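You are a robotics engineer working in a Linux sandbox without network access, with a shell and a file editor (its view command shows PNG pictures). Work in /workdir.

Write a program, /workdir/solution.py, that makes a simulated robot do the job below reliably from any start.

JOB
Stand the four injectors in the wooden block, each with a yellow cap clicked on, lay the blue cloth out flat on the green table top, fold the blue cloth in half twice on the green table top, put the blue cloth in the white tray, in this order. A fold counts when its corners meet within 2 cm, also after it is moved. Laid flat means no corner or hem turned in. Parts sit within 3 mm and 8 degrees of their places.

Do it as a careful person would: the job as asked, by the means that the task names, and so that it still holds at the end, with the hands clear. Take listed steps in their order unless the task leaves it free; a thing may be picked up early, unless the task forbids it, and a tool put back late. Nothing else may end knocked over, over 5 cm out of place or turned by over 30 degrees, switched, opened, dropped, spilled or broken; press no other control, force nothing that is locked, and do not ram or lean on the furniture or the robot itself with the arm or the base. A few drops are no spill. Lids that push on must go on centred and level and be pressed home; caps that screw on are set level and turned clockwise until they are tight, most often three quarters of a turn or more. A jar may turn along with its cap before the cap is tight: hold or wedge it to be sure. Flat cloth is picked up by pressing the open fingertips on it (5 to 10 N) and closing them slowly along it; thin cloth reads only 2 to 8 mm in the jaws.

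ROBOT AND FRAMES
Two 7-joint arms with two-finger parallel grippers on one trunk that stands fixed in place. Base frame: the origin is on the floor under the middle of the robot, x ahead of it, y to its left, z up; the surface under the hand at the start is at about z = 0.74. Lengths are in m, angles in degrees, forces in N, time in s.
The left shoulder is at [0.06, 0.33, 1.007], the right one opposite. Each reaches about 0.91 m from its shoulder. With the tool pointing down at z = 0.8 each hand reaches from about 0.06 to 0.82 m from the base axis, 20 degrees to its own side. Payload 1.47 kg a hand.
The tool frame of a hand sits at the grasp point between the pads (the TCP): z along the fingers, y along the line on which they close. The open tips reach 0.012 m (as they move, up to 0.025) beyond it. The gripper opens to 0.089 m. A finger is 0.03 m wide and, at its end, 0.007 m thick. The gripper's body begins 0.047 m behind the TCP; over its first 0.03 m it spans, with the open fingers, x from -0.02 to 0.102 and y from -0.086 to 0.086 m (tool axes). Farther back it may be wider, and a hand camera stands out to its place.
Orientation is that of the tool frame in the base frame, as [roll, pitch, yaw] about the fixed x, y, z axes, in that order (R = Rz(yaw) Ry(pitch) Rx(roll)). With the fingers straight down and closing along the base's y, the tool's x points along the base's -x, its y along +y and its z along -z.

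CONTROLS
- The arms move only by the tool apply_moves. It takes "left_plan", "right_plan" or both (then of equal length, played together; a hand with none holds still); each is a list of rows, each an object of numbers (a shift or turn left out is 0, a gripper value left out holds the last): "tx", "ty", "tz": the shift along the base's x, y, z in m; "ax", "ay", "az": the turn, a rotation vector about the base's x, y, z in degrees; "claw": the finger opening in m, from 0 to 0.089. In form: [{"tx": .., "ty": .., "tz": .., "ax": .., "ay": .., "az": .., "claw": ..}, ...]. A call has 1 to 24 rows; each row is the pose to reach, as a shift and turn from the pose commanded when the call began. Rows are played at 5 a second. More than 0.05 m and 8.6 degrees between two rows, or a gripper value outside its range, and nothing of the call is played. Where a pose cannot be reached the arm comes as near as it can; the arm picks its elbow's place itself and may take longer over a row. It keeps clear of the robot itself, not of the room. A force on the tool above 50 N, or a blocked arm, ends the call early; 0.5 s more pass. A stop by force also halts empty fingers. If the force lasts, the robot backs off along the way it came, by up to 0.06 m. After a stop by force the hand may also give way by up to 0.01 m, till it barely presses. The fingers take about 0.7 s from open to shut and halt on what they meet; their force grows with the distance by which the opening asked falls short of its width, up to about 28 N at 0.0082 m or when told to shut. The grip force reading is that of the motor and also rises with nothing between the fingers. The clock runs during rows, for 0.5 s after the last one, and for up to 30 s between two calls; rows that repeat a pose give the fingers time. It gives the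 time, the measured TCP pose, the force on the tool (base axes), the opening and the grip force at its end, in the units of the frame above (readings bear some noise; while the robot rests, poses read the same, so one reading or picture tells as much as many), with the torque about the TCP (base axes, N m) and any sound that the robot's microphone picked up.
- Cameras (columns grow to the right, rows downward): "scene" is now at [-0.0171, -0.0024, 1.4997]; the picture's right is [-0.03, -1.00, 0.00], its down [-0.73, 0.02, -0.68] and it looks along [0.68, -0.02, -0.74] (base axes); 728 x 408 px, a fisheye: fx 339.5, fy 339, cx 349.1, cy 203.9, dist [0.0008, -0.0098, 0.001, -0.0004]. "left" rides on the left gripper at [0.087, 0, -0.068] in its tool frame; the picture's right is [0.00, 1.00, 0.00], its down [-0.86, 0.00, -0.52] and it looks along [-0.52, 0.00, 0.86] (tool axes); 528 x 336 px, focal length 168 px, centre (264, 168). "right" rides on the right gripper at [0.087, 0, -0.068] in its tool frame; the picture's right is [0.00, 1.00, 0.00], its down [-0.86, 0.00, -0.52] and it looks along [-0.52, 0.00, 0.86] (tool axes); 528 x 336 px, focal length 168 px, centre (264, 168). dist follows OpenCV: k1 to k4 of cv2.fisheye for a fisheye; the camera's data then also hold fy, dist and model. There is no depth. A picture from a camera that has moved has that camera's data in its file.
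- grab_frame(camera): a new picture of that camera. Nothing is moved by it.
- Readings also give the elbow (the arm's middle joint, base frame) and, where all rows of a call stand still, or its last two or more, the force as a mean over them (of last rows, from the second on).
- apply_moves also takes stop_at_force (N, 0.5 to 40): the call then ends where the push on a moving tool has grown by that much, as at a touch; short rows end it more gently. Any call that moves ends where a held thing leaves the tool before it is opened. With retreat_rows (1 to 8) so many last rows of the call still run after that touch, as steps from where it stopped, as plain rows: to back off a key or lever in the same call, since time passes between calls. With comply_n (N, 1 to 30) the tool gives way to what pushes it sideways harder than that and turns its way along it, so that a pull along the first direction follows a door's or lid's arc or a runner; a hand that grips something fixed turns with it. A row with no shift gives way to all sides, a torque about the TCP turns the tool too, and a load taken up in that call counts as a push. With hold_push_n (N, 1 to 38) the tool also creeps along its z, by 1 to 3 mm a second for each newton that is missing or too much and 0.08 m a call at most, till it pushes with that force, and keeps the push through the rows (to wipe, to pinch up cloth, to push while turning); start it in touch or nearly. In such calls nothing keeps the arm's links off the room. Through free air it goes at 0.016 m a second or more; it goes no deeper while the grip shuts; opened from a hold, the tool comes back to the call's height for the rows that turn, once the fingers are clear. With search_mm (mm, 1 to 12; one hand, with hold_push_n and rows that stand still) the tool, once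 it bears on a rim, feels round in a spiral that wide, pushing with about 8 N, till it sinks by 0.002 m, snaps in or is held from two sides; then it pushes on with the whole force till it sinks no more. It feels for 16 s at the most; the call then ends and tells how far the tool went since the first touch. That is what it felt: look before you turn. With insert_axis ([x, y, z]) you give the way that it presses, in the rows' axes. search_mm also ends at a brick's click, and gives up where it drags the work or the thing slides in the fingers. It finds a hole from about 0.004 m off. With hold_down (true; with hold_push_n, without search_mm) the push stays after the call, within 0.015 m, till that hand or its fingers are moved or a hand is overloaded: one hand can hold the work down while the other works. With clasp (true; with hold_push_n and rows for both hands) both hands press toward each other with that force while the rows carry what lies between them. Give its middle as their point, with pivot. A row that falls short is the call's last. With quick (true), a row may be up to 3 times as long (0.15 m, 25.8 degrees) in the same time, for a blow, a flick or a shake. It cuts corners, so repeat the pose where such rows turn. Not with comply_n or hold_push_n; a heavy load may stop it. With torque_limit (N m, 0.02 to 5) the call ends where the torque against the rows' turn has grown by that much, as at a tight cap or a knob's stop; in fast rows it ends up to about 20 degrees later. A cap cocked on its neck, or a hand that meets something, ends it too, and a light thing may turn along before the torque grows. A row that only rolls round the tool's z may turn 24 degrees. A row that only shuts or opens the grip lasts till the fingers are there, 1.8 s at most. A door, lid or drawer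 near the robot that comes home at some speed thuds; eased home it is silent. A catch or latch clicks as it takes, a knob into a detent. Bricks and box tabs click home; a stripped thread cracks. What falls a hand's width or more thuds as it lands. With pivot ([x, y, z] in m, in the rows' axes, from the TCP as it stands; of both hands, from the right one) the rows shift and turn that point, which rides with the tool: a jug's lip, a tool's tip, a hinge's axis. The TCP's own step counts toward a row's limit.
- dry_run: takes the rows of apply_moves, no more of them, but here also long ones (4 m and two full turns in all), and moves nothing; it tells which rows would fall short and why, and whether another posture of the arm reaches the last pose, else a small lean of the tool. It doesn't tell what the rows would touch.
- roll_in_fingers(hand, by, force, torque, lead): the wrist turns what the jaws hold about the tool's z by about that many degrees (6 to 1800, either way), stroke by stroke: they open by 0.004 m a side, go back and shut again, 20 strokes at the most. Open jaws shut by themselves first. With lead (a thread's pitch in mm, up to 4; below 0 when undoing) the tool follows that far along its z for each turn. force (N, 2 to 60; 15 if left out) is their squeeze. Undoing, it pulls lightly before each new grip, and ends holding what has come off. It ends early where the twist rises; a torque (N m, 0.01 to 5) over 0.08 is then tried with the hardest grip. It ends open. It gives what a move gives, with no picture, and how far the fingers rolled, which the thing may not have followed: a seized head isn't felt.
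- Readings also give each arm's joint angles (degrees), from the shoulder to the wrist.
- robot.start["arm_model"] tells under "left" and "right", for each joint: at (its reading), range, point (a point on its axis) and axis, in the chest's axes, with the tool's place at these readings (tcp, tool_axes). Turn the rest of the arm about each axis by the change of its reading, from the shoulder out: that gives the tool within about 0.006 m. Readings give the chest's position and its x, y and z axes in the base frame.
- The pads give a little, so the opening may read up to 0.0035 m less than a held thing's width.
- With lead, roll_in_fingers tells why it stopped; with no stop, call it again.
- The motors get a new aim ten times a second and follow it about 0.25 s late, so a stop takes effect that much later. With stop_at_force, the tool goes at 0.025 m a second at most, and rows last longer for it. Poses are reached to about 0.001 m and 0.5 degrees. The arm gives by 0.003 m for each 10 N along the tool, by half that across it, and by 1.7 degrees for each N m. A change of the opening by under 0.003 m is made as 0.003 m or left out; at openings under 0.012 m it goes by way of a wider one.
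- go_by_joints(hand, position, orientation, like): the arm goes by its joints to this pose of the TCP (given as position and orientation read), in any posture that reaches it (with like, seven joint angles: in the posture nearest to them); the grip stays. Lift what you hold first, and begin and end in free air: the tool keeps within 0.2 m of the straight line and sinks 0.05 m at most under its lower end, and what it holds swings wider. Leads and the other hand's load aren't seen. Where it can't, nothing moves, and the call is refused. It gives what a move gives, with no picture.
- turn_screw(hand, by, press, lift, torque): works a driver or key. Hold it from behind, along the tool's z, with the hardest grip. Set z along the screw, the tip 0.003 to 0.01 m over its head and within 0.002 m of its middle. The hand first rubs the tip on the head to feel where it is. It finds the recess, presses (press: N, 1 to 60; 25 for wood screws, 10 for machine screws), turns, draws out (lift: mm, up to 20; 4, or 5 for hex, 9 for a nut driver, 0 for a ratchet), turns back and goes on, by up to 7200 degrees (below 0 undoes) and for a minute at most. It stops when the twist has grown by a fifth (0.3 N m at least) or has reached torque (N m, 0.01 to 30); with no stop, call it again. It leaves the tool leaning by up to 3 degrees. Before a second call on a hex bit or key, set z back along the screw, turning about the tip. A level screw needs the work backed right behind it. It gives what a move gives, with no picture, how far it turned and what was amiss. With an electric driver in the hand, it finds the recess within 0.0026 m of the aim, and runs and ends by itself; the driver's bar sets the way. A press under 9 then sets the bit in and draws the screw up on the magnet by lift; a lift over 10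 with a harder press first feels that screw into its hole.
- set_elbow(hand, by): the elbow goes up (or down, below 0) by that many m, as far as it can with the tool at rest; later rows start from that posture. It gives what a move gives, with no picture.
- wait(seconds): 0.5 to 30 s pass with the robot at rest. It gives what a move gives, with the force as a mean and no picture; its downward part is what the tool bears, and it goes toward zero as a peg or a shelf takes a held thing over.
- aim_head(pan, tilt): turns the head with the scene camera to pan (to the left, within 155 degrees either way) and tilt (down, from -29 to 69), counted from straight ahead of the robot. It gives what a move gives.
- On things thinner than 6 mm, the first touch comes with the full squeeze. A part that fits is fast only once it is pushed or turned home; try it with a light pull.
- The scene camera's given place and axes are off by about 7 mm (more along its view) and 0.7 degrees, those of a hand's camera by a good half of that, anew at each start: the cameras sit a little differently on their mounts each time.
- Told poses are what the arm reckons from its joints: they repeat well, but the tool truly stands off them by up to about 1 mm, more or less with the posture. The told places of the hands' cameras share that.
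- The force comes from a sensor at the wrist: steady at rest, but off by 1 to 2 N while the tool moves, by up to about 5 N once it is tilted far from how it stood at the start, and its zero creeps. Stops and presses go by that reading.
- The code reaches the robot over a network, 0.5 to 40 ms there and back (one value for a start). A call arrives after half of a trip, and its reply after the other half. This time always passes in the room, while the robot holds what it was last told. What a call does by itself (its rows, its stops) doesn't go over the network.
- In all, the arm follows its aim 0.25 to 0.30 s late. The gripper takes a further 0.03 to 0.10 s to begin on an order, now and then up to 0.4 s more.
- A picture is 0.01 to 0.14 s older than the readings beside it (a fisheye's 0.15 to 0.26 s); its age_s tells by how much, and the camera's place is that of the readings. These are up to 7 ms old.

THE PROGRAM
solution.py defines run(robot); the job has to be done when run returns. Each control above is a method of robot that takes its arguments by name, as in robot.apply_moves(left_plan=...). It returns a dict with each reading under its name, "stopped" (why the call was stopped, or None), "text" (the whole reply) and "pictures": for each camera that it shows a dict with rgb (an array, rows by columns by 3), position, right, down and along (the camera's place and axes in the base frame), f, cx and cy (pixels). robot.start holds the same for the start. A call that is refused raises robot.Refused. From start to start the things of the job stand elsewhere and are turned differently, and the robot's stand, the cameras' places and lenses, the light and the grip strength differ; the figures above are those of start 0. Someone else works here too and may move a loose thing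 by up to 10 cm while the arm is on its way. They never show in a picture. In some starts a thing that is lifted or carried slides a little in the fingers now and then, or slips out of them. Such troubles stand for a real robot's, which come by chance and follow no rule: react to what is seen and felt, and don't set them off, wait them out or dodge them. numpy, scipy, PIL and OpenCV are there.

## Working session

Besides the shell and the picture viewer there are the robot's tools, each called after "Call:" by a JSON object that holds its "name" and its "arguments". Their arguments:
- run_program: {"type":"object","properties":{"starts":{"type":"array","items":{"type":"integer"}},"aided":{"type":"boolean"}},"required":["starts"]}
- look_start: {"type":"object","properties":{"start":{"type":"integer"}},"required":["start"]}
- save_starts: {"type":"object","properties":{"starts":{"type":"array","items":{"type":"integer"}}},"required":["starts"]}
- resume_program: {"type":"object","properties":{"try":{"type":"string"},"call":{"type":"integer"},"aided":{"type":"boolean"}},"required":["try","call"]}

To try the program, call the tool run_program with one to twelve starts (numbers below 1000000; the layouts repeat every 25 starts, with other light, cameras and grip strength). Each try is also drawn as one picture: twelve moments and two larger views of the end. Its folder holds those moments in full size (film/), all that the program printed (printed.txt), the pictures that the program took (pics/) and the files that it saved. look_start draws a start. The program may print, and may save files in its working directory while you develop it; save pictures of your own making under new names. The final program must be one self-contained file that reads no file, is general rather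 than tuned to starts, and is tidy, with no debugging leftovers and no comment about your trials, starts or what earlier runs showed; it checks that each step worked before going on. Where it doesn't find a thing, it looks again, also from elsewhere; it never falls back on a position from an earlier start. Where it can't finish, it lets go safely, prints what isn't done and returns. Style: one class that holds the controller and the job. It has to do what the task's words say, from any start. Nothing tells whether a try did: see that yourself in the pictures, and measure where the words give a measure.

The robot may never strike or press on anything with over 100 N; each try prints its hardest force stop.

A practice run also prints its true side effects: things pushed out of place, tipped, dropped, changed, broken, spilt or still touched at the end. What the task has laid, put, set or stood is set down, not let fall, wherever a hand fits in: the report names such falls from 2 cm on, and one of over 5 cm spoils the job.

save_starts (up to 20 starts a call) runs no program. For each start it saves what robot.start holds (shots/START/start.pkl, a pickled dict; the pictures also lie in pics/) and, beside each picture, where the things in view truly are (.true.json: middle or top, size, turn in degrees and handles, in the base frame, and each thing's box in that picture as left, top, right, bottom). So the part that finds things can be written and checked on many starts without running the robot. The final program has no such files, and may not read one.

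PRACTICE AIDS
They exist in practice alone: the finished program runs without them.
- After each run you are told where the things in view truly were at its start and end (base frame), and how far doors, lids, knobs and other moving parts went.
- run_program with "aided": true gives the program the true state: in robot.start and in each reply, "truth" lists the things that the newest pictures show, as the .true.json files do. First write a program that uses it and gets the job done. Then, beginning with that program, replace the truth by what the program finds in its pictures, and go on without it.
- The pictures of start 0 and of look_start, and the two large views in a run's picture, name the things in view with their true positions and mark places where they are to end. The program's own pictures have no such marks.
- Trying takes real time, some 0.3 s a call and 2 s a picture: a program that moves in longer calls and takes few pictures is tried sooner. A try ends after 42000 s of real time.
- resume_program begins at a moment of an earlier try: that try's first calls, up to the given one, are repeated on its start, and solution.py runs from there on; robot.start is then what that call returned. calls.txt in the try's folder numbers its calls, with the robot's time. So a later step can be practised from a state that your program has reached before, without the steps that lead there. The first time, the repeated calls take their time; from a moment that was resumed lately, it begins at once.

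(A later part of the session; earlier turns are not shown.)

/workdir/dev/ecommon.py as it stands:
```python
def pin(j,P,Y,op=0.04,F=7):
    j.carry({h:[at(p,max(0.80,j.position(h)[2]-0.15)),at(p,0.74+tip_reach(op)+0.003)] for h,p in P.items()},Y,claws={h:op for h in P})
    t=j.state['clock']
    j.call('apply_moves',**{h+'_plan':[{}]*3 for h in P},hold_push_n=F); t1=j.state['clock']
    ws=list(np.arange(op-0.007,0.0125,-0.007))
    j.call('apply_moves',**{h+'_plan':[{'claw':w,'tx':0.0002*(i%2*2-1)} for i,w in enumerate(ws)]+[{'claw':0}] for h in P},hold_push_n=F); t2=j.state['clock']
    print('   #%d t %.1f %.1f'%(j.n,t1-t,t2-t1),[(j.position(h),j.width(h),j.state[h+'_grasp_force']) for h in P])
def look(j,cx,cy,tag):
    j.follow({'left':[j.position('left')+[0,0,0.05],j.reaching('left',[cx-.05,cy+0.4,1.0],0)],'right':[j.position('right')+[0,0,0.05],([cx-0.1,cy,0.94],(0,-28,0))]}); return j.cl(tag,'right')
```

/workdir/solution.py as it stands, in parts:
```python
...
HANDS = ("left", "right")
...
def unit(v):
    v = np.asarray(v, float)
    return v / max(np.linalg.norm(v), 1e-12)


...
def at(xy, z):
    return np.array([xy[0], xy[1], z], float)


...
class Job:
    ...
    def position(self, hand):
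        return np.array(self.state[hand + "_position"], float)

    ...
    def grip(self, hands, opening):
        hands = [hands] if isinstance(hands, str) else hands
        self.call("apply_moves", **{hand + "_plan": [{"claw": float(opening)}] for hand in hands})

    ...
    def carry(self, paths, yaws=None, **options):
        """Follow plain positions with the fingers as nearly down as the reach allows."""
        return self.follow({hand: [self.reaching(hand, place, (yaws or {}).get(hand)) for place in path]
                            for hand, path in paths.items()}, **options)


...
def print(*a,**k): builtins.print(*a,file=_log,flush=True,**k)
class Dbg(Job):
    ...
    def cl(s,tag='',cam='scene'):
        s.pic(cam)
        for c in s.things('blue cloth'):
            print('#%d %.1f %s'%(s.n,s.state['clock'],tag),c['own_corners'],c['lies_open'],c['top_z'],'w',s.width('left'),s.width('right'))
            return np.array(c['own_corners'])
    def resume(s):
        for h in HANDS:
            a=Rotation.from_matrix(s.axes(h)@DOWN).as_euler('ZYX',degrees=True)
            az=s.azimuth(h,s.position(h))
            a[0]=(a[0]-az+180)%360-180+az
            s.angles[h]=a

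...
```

View /tmp/a.png

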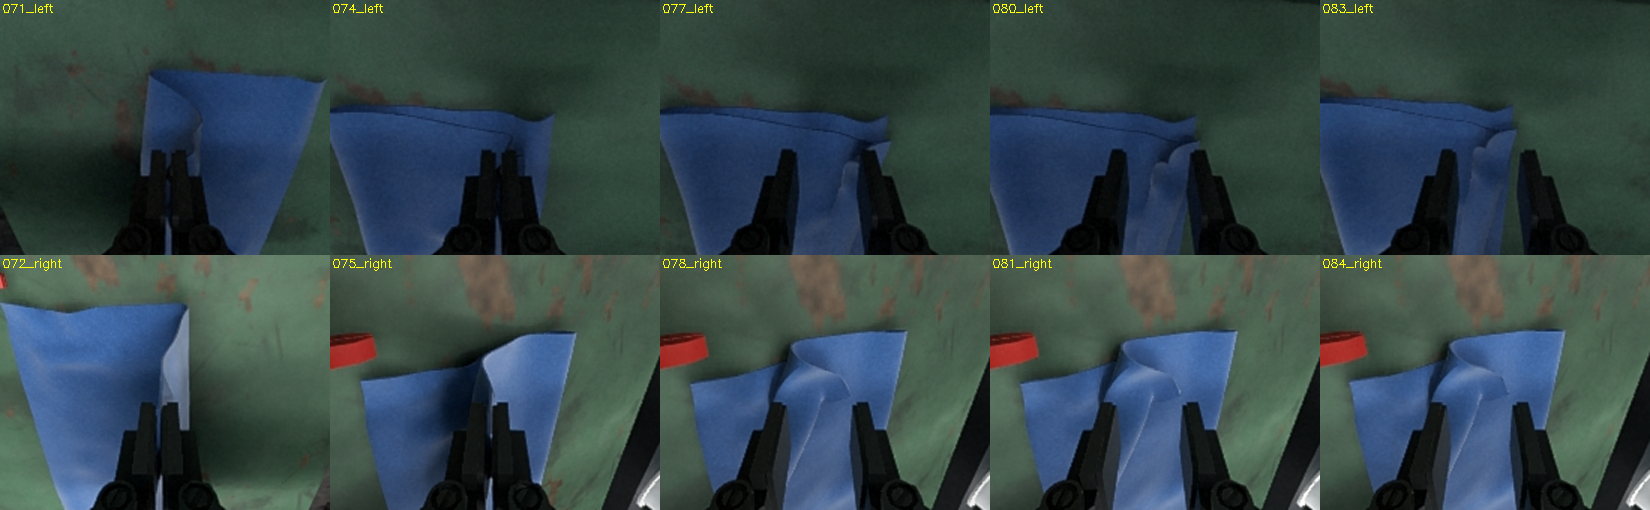

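```bash
cd /workdir && ls && cat dev/00_head.py dev/10_motion.py && cat dev/build.py dev/dbg.py dev/ecommon.py
```

```text
dev
pics
runs
shots
solution.py
start0
tab.py
"""Stand four capped injectors in the block, then spread, fold and put away the blue cloth."""
import cv2
import numpy as np
from scipy import ndimage
from scipy.optimize import least_squares, minimize
from scipy.spatial.transform import Rotation

HANDS = ("left", "right")
OTHER = {"left": "right", "right": "left"}
SIDE = {"left": 1.0, "right": -1.0}
UP = np.array([0.0, 0.0, 1.0])
DOWN = np.diag([1.0, -1.0, -1.0])
OPEN = 0.089
CAMERA_AT = np.array([0.087, 0.0, -0.068])


def unit(v):
    v = np.asarray(v, float)
    return v / max(np.linalg.norm(v), 1e-12)


def heading(degrees):
    return np.array([np.cos(np.radians(degrees)), np.sin(np.radians(degrees)), 0.0])


def bearing(v):
    return float(np.degrees(np.arctan2(v[1], v[0])))


def at(xy, z):
    return np.array([xy[0], xy[1], z], float)


def attitude(angles):
    """Tool axes for (yaw, pitch, roll) counted from fingers down, camera ahead."""
    return Rotation.from_euler("ZYX", angles, degrees=True).as_matrix() @ DOWN


def tip_reach(opening):
    """How far the fingertips stand beyond the TCP at this opening."""
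    return -0.030 + np.sqrt(0.055 ** 2 - (opening / 2 - 0.009) ** 2)


class Trouble(Exception):
    """A step could not be done."""


class Job:
    def __init__(self, robot):
        self.robot = robot
        self.state = robot.start
        self.angles = {hand: np.zeros(3) for hand in HANDS}
        self.table = 0.74

    # ------------------------------------------------------------------ motion

    def call(self, name, **arguments):
        reply = getattr(self.robot, name)(**arguments)
        if "left_position" in reply:
            self.state = reply
        return reply

    def position(self, hand):
        return np.array(self.state[hand + "_position"], float)

    def axes(self, hand):
        return Rotation.from_euler("xyz", self.state[hand + "_orientation"], degrees=True).as_matrix()

    def width(self, hand):
        return self.state[hand + "_gripper_width"]

    def force(self, hand):
        return np.array(self.state[hand + "_force"], float)

    def follow(self, paths, step=0.045, claws=None, **options):
        """Lead the hands together through their waypoints, each a (position, angles) or a position."""
        tracks = {}
        for hand, path in paths.items():
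            track = [np.r_[self.position(hand), self.angles[hand]]]
            for point in path:
                place, angles = point if isinstance(point, tuple) else (point, track[-1][3:])
                track.append(np.r_[track[-1][:3] if place is None else place, angles])
            tracks[hand] = np.array(track, float)
        turn = 22.0 if options.get("quick") else 7.8
        legs = np.max([np.maximum(np.linalg.norm(np.diff(t[:, :3], axis=0), axis=1) / step,
                                  np.linalg.norm(np.diff(t[:, 3:], axis=0), axis=1) / turn)
                       for t in tracks.values()], axis=0)
        marks = np.r_[0, np.cumsum(np.maximum(np.ceil(legs - 1e-6), 1))]
        ticks = np.arange(1, marks[-1] + 1)
        poses = {hand: np.stack([np.interp(ticks, marks, column) for column in track.T], axis=1)
                 for hand, track in tracks.items()}
        batch = 8 if options.get("quick") else 22
        for first in range(0, len(ticks), batch):
            plans = {}
            for hand in paths:
                place, axes = self.position(hand), self.axes(hand)
                rows = []
                for pose in poses[hand][first:first + batch]:
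                    spin = Rotation.from_matrix(attitude(pose[3:]) @ axes.T).as_rotvec(degrees=True)
                    row = dict(zip(("tx", "ty", "tz", "ax", "ay", "az"), map(float, np.r_[pose[:3] - place, spin])))
                    if claws and hand in claws:
                        row["claw"] = float(claws[hand])
                    rows.append(row)
                plans[hand + "_plan"] = rows
            reply = self.call("apply_moves", **plans, **options)
            for hand in paths:
                self.angles[hand] = self.nearest_angles(hand, poses[hand][first:first + batch, 3:])
            if reply["stopped"]:
                return False
        return all(np.linalg.norm(self.position(hand) - tracks[hand][-1, :3]) < 0.006 for hand in paths)

    def nearest_angles(self, hand, candidates):
        """The hand's true (yaw, pitch, roll), with the yaw unwrapped like the nearest candidate."""
        axes = self.axes(hand)
        candidates = np.vstack([candidates[::-1], self.angles[hand]])
        errors = [Rotation.from_matrix(attitude(c) @ axes.T).magnitude() for c in candidates]
        near = candidates[int(np.argmin(errors))]
        if min(errors) < 0.02:
            return near.copy()
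        true = Rotation.from_matrix(axes @ DOWN).as_euler("ZYX", degrees=True)
        return near + (true - near + 180) % 360 - 180

    def move(self, hand, place=None, angles=None, claw=None, **options):
        angles = self.angles[hand] if angles is None else angles
        return self.follow({hand: [(place, angles)]}, claws=None if claw is None else {hand: claw}, **options)

    def grip(self, hands, opening):
        hands = [hands] if isinstance(hands, str) else hands
        self.call("apply_moves", **{hand + "_plan": [{"claw": float(opening)}] for hand in hands})

    def azimuth(self, hand, place):
        """The direction from the hand's shoulder to a place; the wrist turns about 170 degrees either way from it."""
        return bearing(np.asarray(place[:2]) - [0.06, 0.33 * SIDE[hand]])

    def settle(self, hand, place, angles):
        """Go by the joints to a pose in the plain elbow-up posture."""
        swing = -SIDE[hand] * self.azimuth(hand, place)
        like = [swing, -15.0, 0.0, 115.0, 0.0, 80.0, swing + SIDE[hand] * angles[0]]
        orientation = Rotation.from_matrix(attitude(angles)).as_euler("xyz", degrees=True)
        self.call("go_by_joints", hand=hand, position=[float(v) for v in place],
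                  orientation=[float(v) for v in orientation], like=[float(v) for v in like])
        self.angles[hand] = np.array(angles, float)

    def stretch(self, hand, place, lean=0.0):
        """Distance from the shoulder to the wrist when the fingers lean away from the shoulder."""
        out = np.linalg.norm(np.asarray(place[:2]) - [0.06, 0.33 * SIDE[hand]])
        s, c = np.sin(np.radians(lean)), np.cos(np.radians(lean))
        return np.hypot(out - 0.247 * s - 0.076 * c, place[2] + 0.247 * c - 0.076 * s - 1.007)

    def reaching(self, hand, place, yaw=None):
        """A waypoint with the fingers down, leaning outward only as much as the reach demands."""
        place = np.asarray(place, float)
        yaw = self.angles[hand][0] if yaw is None else yaw
        lean = next((a for a in range(0, 70, 2) if self.stretch(hand, place, a) < 0.615), 70)
        spin = Rotation.from_rotvec(heading(self.azimuth(hand, place) - 90) * lean, degrees=True)
        angles = (spin * Rotation.from_euler("z", yaw, degrees=True)).as_euler("ZYX", degrees=True)
        angles[0] = yaw + (angles[0] - yaw + 180) % 360 - 180
        return place, angles

    def carry(self, paths, yaws=None, **options):
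        """Follow plain positions with the fingers as nearly down as the reach allows."""
        return self.follow({hand: [self.reaching(hand, place, (yaws or {}).get(hand)) for place in path]
                            for hand, path in paths.items()}, **options)

import sys,glob
parts=sorted(glob.glob('/workdir/dev/[0-9][0-9]_*.py'))
s=''.join(open(p).read() for p in parts)
if len(sys.argv)>1:
    s=s.replace('\ndef run(robot):','\ndef run_final(robot):')
    s+='\n'+open('/workdir/dev/dbg.py').read()+'\n'+open(sys.argv[1]).read()
open('/workdir/solution.py','w').write(s)
open('/workdir/dev/built.py','w').write(s)
import time, pickle, builtins
np.set_printoptions(precision=4,suppress=True,linewidth=200)
_log=open('log.txt','w')
def print(*a,**k): builtins.print(*a,file=_log,flush=True,**k)
class Dbg(Job):
    truth=None; n=0
    def call(s,name,**k):
        s.n+=1
        o=Job.call(s,name,**k)
        if o.get('truth'): s.truth=o['truth']
        if o.get('stopped') and not k.get('stop_at_force'): print('  #%d STOP'%s.n,name,o['stopped'])
        for line in o['text'].split('\n'):
            key=line.split(': ')[0]
            if line.strip() and line!='taken' and not line.startswith(('stopped in','left_','right_','clock','chest','head pan','left joints','right joints','truth')): print('  #%d TEXT'%s.n,line[:300])
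        return o
    def follow(s,paths,**k):
        ok=Job.follow(s,paths,**k)
        if not ok and not s.state.get('stopped'):
            for h in paths: print('  #%d SHORT'%s.n,h,paths[h][-1],s.position(h),s.angles[h],s.state[h+'_joint angles'])
        return ok
    def things(s,n): return [t for t in (s.truth or s.robot.start['truth']) if t['name']==n]
    def pic(s,c): return s.call('grab_frame',camera=c)['pictures'][c]
    def cl(s,tag='',cam='scene'):
        s.pic(cam)
        for c in s.things('blue cloth'):
            print('#%d %.1f %s'%(s.n,s.state['clock'],tag),c['own_corners'],c['lies_open'],c['top_z'],'w',s.width('left'),s.width('right'))
            return np.array(c['own_corners'])
    def resume(s):
        for h in HANDS:
            a=Rotation.from_matrix(s.axes(h)@DOWN).as_euler('ZYX',degrees=True)
            az=s.azimuth(h,s.position(h))
            a[0]=(a[0]-az+180)%360-180+az
            s.angles[h]=a
def pin(j,P,Y,op=0.04,F=7):
    j.carry({h:[at(p,max(0.80,j.position(h)[2]-0.15)),at(p,0.74+tip_reach(op)+0.003)] for h,p in P.items()},Y,claws={h:op for h in P})
    t=j.state['clock']
    j.call('apply_moves',**{h+'_plan':[{}]*3 for h in P},hold_push_n=F); t1=j.state['clock']
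    ws=list(np.arange(op-0.007,0.0125,-0.007))
    j.call('apply_moves',**{h+'_plan':[{'claw':w,'tx':0.0002*(i%2*2-1)} for i,w in enumerate(ws)]+[{'claw':0}] for h in P},hold_push_n=F); t2=j.state['clock']
    print('   #%d t %.1f %.1f'%(j.n,t1-t,t2-t1),[(j.position(h),j.width(h),j.state[h+'_grasp_force']) for h in P])
def look(j,cx,cy,tag):
    j.follow({'left':[j.position('left')+[0,0,0.05],j.reaching('left',[cx-.05,cy+0.4,1.0],0)],'right':[j.position('right')+[0,0,0.05],([cx-0.1,cy,0.94],(0,-28,0))]}); return j.cl(tag,'right')
```

```bash
cd /workdir && ls dev runs* tries* 2>/dev/null | head -80; cat dev/e1.py dev/e2.py; cat shots/0/pics/000_scene.true.json | head -150
```

```text
dev:
00_head.py
10_motion.py
base0.py
build.py
built.py
dbg.py
e1.py
e2.py
e3.py
ecommon.py
mont.py

runs:
002_start0
003_start0
004_start1
004_start2
004_start5
005_start1
005_start5
006_start1
006_start2
006_start5
006_start7
007_start1
007_start2
007_start5
007_start7
008_start5
009_start7
010_start5
011_start5
012_start5
def pinch(j,h,p,yaw,op=0.04,F=7):
    z=j.position(h)[2]
    j.carry({h:[at(p,max(0.84,z-0.15)),at(p,0.74+tip_reach(op)+0.008)]},{h:yaw},claws={h:op})
    j.call('apply_moves',**{h+'_plan':[{}]*3},hold_push_n=F)
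    z=j.position(h)[2]; f=j.force(h)
    j.call('apply_moves',**{h+'_plan':[{'claw':w} for w in np.r_[np.linspace(op*0.85,0,int(op/0.007)),0]]},hold_push_n=F)
    a=(j.position(h),j.force(h),j.width(h),j.state[h+'_grasp_force'])
    ok=j.move(h,j.position(h)+[0,0,0.05],step=0.02)
    print('#%d pinch'%j.n,h,op,z,f,*a,'->',ok,j.width(h))
    return j.width(h)>0.0008
def run(robot):
    j=Dbg(robot); t0=time.time()
    bd=np.array(j.things('injector board')[0]['centre'])
    cx,cy=bd[0]+0.0,bd[1]-0.42
    k=np.array(j.things('blue cloth')[0]['own_corners']);c=np.array(j.things('blue cloth')[0]['centre'])
    j.settle('left',[cx-.05,cy+0.45,1.05],(0,0,0)); j.settle('right',[cx,cy-0.25,1.02],(0,0,0))
    a=int(np.argmax(np.linalg.norm(k[:,:2]-c[:2],axis=1)))
    d=unit(at(c-k[a],0))
    for i in range(3):
        if pinch(j,'right',k[a]+d*0.015,(bearing(d)+90)%180-90): break
    j.carry({'right':[at(c,1.1),[cx,cy+0.2,1.2]]},{'right':-90}); k=j.cl('hang')
    j.carry({'right':[[cx,cy+0.2,1.16],[cx,cy+0.05,1.03],[cx,cy-0.22,0.82]]},{'right':-90},step=0.04)
    k=j.cl('drag'); c=(a+2)%4
    for i in range(3):
        if pinch(j,'left',k[c]+[0,-0.015,0],90): break
    Y={'left':90,'right':-90}
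    j.carry({'left':[[cx,cy+0.19,1.05]],'right':[[cx,cy-0.19,1.05]]},Y); k=j.cl('diag'); print(j.force('left'),j.force('right'))
    j.carry({'left':[[cx+.1,cy+0.19,0.97],[cx-.1,cy+0.19,0.78]],'right':[[cx+.1,cy-0.19,0.97],[cx-.1,cy-0.19,0.78]]},Y,step=0.03)
    j.grip(HANDS,0.04)
    j.follow({'left':[[cx-.1,cy+0.19,0.9],[cx-.1,cy+0.4,1.0]],'right':[[cx-.1,cy-0.19,0.9],([cx-0.05,cy,1.0],(0,-25,0))]}); k=j.cl('tri','right'); print(time.time()-t0)
def pinch(j,h,p,yaw,op=0.04,F=7):
    z=j.position(h)[2]
    j.carry({h:[at(p,max(0.84,z-0.15)),at(p,0.74+tip_reach(op)+0.008)]},{h:yaw},claws={h:op})
    j.call('apply_moves',**{h+'_plan':[{}]*3},hold_push_n=F)
    z=j.position(h)[2]; f=j.force(h)
    j.call('apply_moves',**{h+'_plan':[{'claw':w} for w in np.r_[np.linspace(op*0.85,0,int(op/0.007)),0]]},hold_push_n=F)
    a=(j.position(h),j.force(h),j.width(h),j.state[h+'_grasp_force'])
    ok=j.move(h,j.position(h)+[0,0,0.05],step=0.02)
    print('#%d pinch'%j.n,h,op,z,f,*a,'->',ok,j.width(h))
    return j.width(h)>0.0008
def pinch2(j,P,Y,op=0.04,F=7):
    j.carry({h:[at(p,max(0.82,j.position(h)[2]-0.15)),at(p,0.74+tip_reach(op)+0.006)] for h,p in P.items()},Y,claws={h:op for h in P})
    j.call('apply_moves',**{h+'_plan':[{}]*3 for h in P},hold_push_n=F)
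    j.call('apply_moves',**{h+'_plan':[{'claw':w} for w in np.r_[np.linspace(op*0.85,0,int(op/0.007)),0]] for h in P},hold_push_n=F)
    print('#%d pinch2'%j.n,[(j.position(h),j.force(h),j.width(h)) for h in P])
def look(j,cx,cy,tag):
    j.follow({'left':[j.position('left')+[0,0,0.05],j.reaching('left',[cx-.05,cy+0.4,1.0])],'right':[j.position('right')+[0,0,0.05],([cx-0.03,cy,0.96],(0,-28,0))]}); return j.cl(tag,'right')
def run(robot):
    j=Dbg(robot); t0=time.time()
    bd=np.array(j.things('injector board')[0]['centre'])
    cx,cy=bd[0]+0.0,bd[1]-0.42
    k=np.array(j.things('blue cloth')[0]['own_corners']);c=np.array(j.things('blue cloth')[0]['centre'])
    j.settle('left',[cx-.05,cy+0.45,1.05],(0,0,0)); j.settle('right',[cx,cy-0.25,1.02],(0,0,0))
    a=int(np.argmax(np.linalg.norm(k[:,:2]-c[:2],axis=1)))
    d=unit(at(c-k[a],0))
    for i in range(3):
        if pinch(j,'right',k[a]+d*0.015,(bearing(d)+90)%180-90): break
    j.carry({'right':[at(c,1.1),[cx,cy+0.2,1.2]]},{'right':-90})
    j.carry({'right':[[cx,cy+0.2,1.16],[cx,cy+0.05,1.03],[cx,cy-0.22,0.82]]},{'right':-90},step=0.04)
    k=j.cl('drag'); c=(a+2)%4
    for i in range(3):
        if pinch(j,'left',k[c]+[0,-0.015,0],90): break
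    Y={'left':90,'right':-90}
    j.carry({'left':[[cx,cy+0.19,1.05]],'right':[[cx,cy-0.19,1.05]]},Y)
    j.carry({'left':[[cx+.1,cy+0.19,0.97],[cx-.1,cy+0.19,0.78]],'right':[[cx+.1,cy-0.19,0.97],[cx-.1,cy-0.19,0.78]]},Y,step=0.03)
    j.grip(HANDS,0.04)
    k=look(j,cx,cy,'tri')
    b=max([(a+1)%4,(a+3)%4],key=lambda i:k[i][0])
    j.carry({'right':[[cx,cy-0.1,0.95]]},{'right':0})
    pinch(j,'right',k[b]+[-0.004,0,0],0,op=0.03); k2=j.cl('apex')
    j.carry({'right':[[cx+0.07,cy-0.05,0.85]]},{'right':-45}); k=j.cl('apex2')
    pinch(j,'left',k[c]+[0.003,-0.012,0],90,op=0.03)
    cy=bd[1]-0.34; Y={'left':45,'right':-45}; w=0.137
    j.carry({'left':[[cx+.1,cy+w,1.1]],'right':[[cx+.1,cy-w,1.1]]},Y); k=j.cl('sq'); print(j.force('left'),j.force('right'))
    j.carry({h:[[cx+.2,cy+w*SIDE[h],1.08],[cx+.13,cy+w*SIDE[h],0.98],[cx+.0,cy+w*SIDE[h],0.84],[cx-.11,cy+w*SIDE[h],0.772]] for h in HANDS},Y,step=0.035)
    j.grip(HANDS,0.04)
    k=look(j,cx,cy,'flat')
    far=sorted(np.argsort(-k[:,0])[:2],key=lambda i:-k[i][1]); m=k.mean(0)
    Y={'left':45,'right':-45}
    pinch2(j,{h:k[i]+unit(m-k[i])*0.018 for h,i in zip(HANDS,far)},Y,op=0.03)
    j.carry({h:[[cx+.05,cy+w*SIDE[h],1.0],[cx-.1,cy+w*SIDE[h],1.08]] for h in HANDS},Y); k=j.cl('sq2')
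    j.carry({h:[[cx-.05,cy+w*SIDE[h],0.98],[cx+.08,cy+w*SIDE[h],0.84],[cx+.18,cy+w*SIDE[h],0.772]] for h in HANDS},Y,step=0.035)
    j.grip(HANDS,0.04)
    k=look(j,cx,cy,'flat2')
{"time_s": 0.0, "things": [{"name": "tested injector", "centre": [0.479, 0.44, 0.765], "size": [0.025, 0.025, 0.09], "yaw": 80.0, "tilt": 94, "foot_top_z": [0.749, 0.781], "box": [174, 249, 201, 256]}, {"name": "tested injector", "centre": [0.352, 0.429, 0.765], "size": [0.025, 0.025, 0.09], "yaw": 96.0, "tilt": 94, "foot_top_z": [0.749, 0.781], "box": [164, 286, 197, 300]}, {"name": "tested injector", "centre": [0.52, 0.402, 0.802], "size": [0.025, 0.025, 0.09], "yaw": -90.0, "tilt": 0, "foot_top_z": [0.757, 0.847], "box": [191, 222, 203, 242]}, {"name": "tested injector", "centre": [0.52, 0.356, 0.802], "size": [0.025, 0.025, 0.09], "yaw": -90.0, "tilt": 0, "foot_top_z": [0.757, 0.847], "box": [205, 222, 217, 243]}, {"name": "yellow dust cap", "centre": [0.3, 0.455, 0.759], "size": [0.017, 0.017, 0.014], "yaw": 31.0, "tilt": 0, "foot_top_z": [0.752, 0.766], "box": [164, 307, 174, 316]}, {"name": "yellow dust cap", "centre": [0.314, 0.287, 0.747], "size": [0.017, 0.017, 0.014], "yaw": -14.0, "tilt": 180, "foot_top_z": [0.74, 0.754], "box": [225, 309, 234, 317]}, {"name": "yellow dust cap", "centre": [0.359, 0.501, 0.759], "size": [0.017, 0.017, 0.014], "yaw": -96.0, "tilt": 0, "foot_top_z": [0.752, 0.766], "box": [156, 287, 164, 295]}, {"name": "yellow dust cap", "centre": [0.324, 0.373, 0.759], "size": [0.017, 0.017, 0.014], "yaw": 127.0, "tilt": 0, "foot_top_z": [0.752, 0.766], "box": [193, 301, 203, 311]}, {"name": "blue cloth", "centre": [0.406, -0.185, 0.763], "corners": [[0.349, -0.25, 0.744], [0.407, -0.267, 0.761], [0.502, -0.134, 0.741], [0.371, -0.097, 0.745]], "top_z": 0.814, "own_corners":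 [[0.502, -0.134, 0.741], [0.456, -0.232, 0.741], [0.359, -0.194, 0.801], [0.428, -0.095, 0.741]], "lies_open": 0.21, "box": [380, 248, 450, 301]}, {"name": "green table top", "top": [0.62, 0.24, 0.74], "size": [1.2, 0.68], "yaw": -90.0}, {"name": "cloth tray", "top": [0.719, 0.362, 0.744], "size": [0.229, 0.229], "yaw": -97.0}, {"name": "carrying block", "centre": [0.422, 0.425, 0.777], "size": [0.184, 0.054, 0.05], "yaw": -90.0, "tilt": 0, "foot_top_z": [0.752, 0.802], "box": [150, 253, 222, 286]}, {"name": "injector board", "centre": [0.43, 0.425, 0.77], "size": [0.2, 0.27, 0.06], "yaw": -90.0, "tilt": 0, "foot_top_z": [0.74, 0.8], "box": [146, 228, 236, 322]}, {"name": "orange t-shirt", "centre": [0.413, 0.705, 0.783], "corners": [[0.302, 0.804, 0.751], [0.322, 0.582, 0.751], [0.537, 0.624, 0.746], [0.504, 0.779, 0.796]], "top_z": 0.897, "own_corners": [[0.294, 0.705, 0.749], [0.452, 0.721, 0.745], [0.314, 0.589, 0.756], [0.336, 0.786, 0.749]], "lies_open": 0.14, "neck": [0.541, 0.634, 0.746], "box": [80, 231, 154, 312]}, {"name": "laundry tray", "centre": [0.42, 0.697, 0.762], "size": [0.29, 0.264, 0.045], "yaw": -90.0, "tilt": 0, "foot_top_z": [0.74, 0.785], "box": [87, 227, 169, 320]}, {"name": "white tray", "centre": [0.719, 0.362, 0.751], "size": [0.235, 0.235, 0.022], "yaw": -97.0, "tilt": 0, "foot_top_z": [0.74, 0.762], "box": [186, 165, 272, 228]}]}
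```

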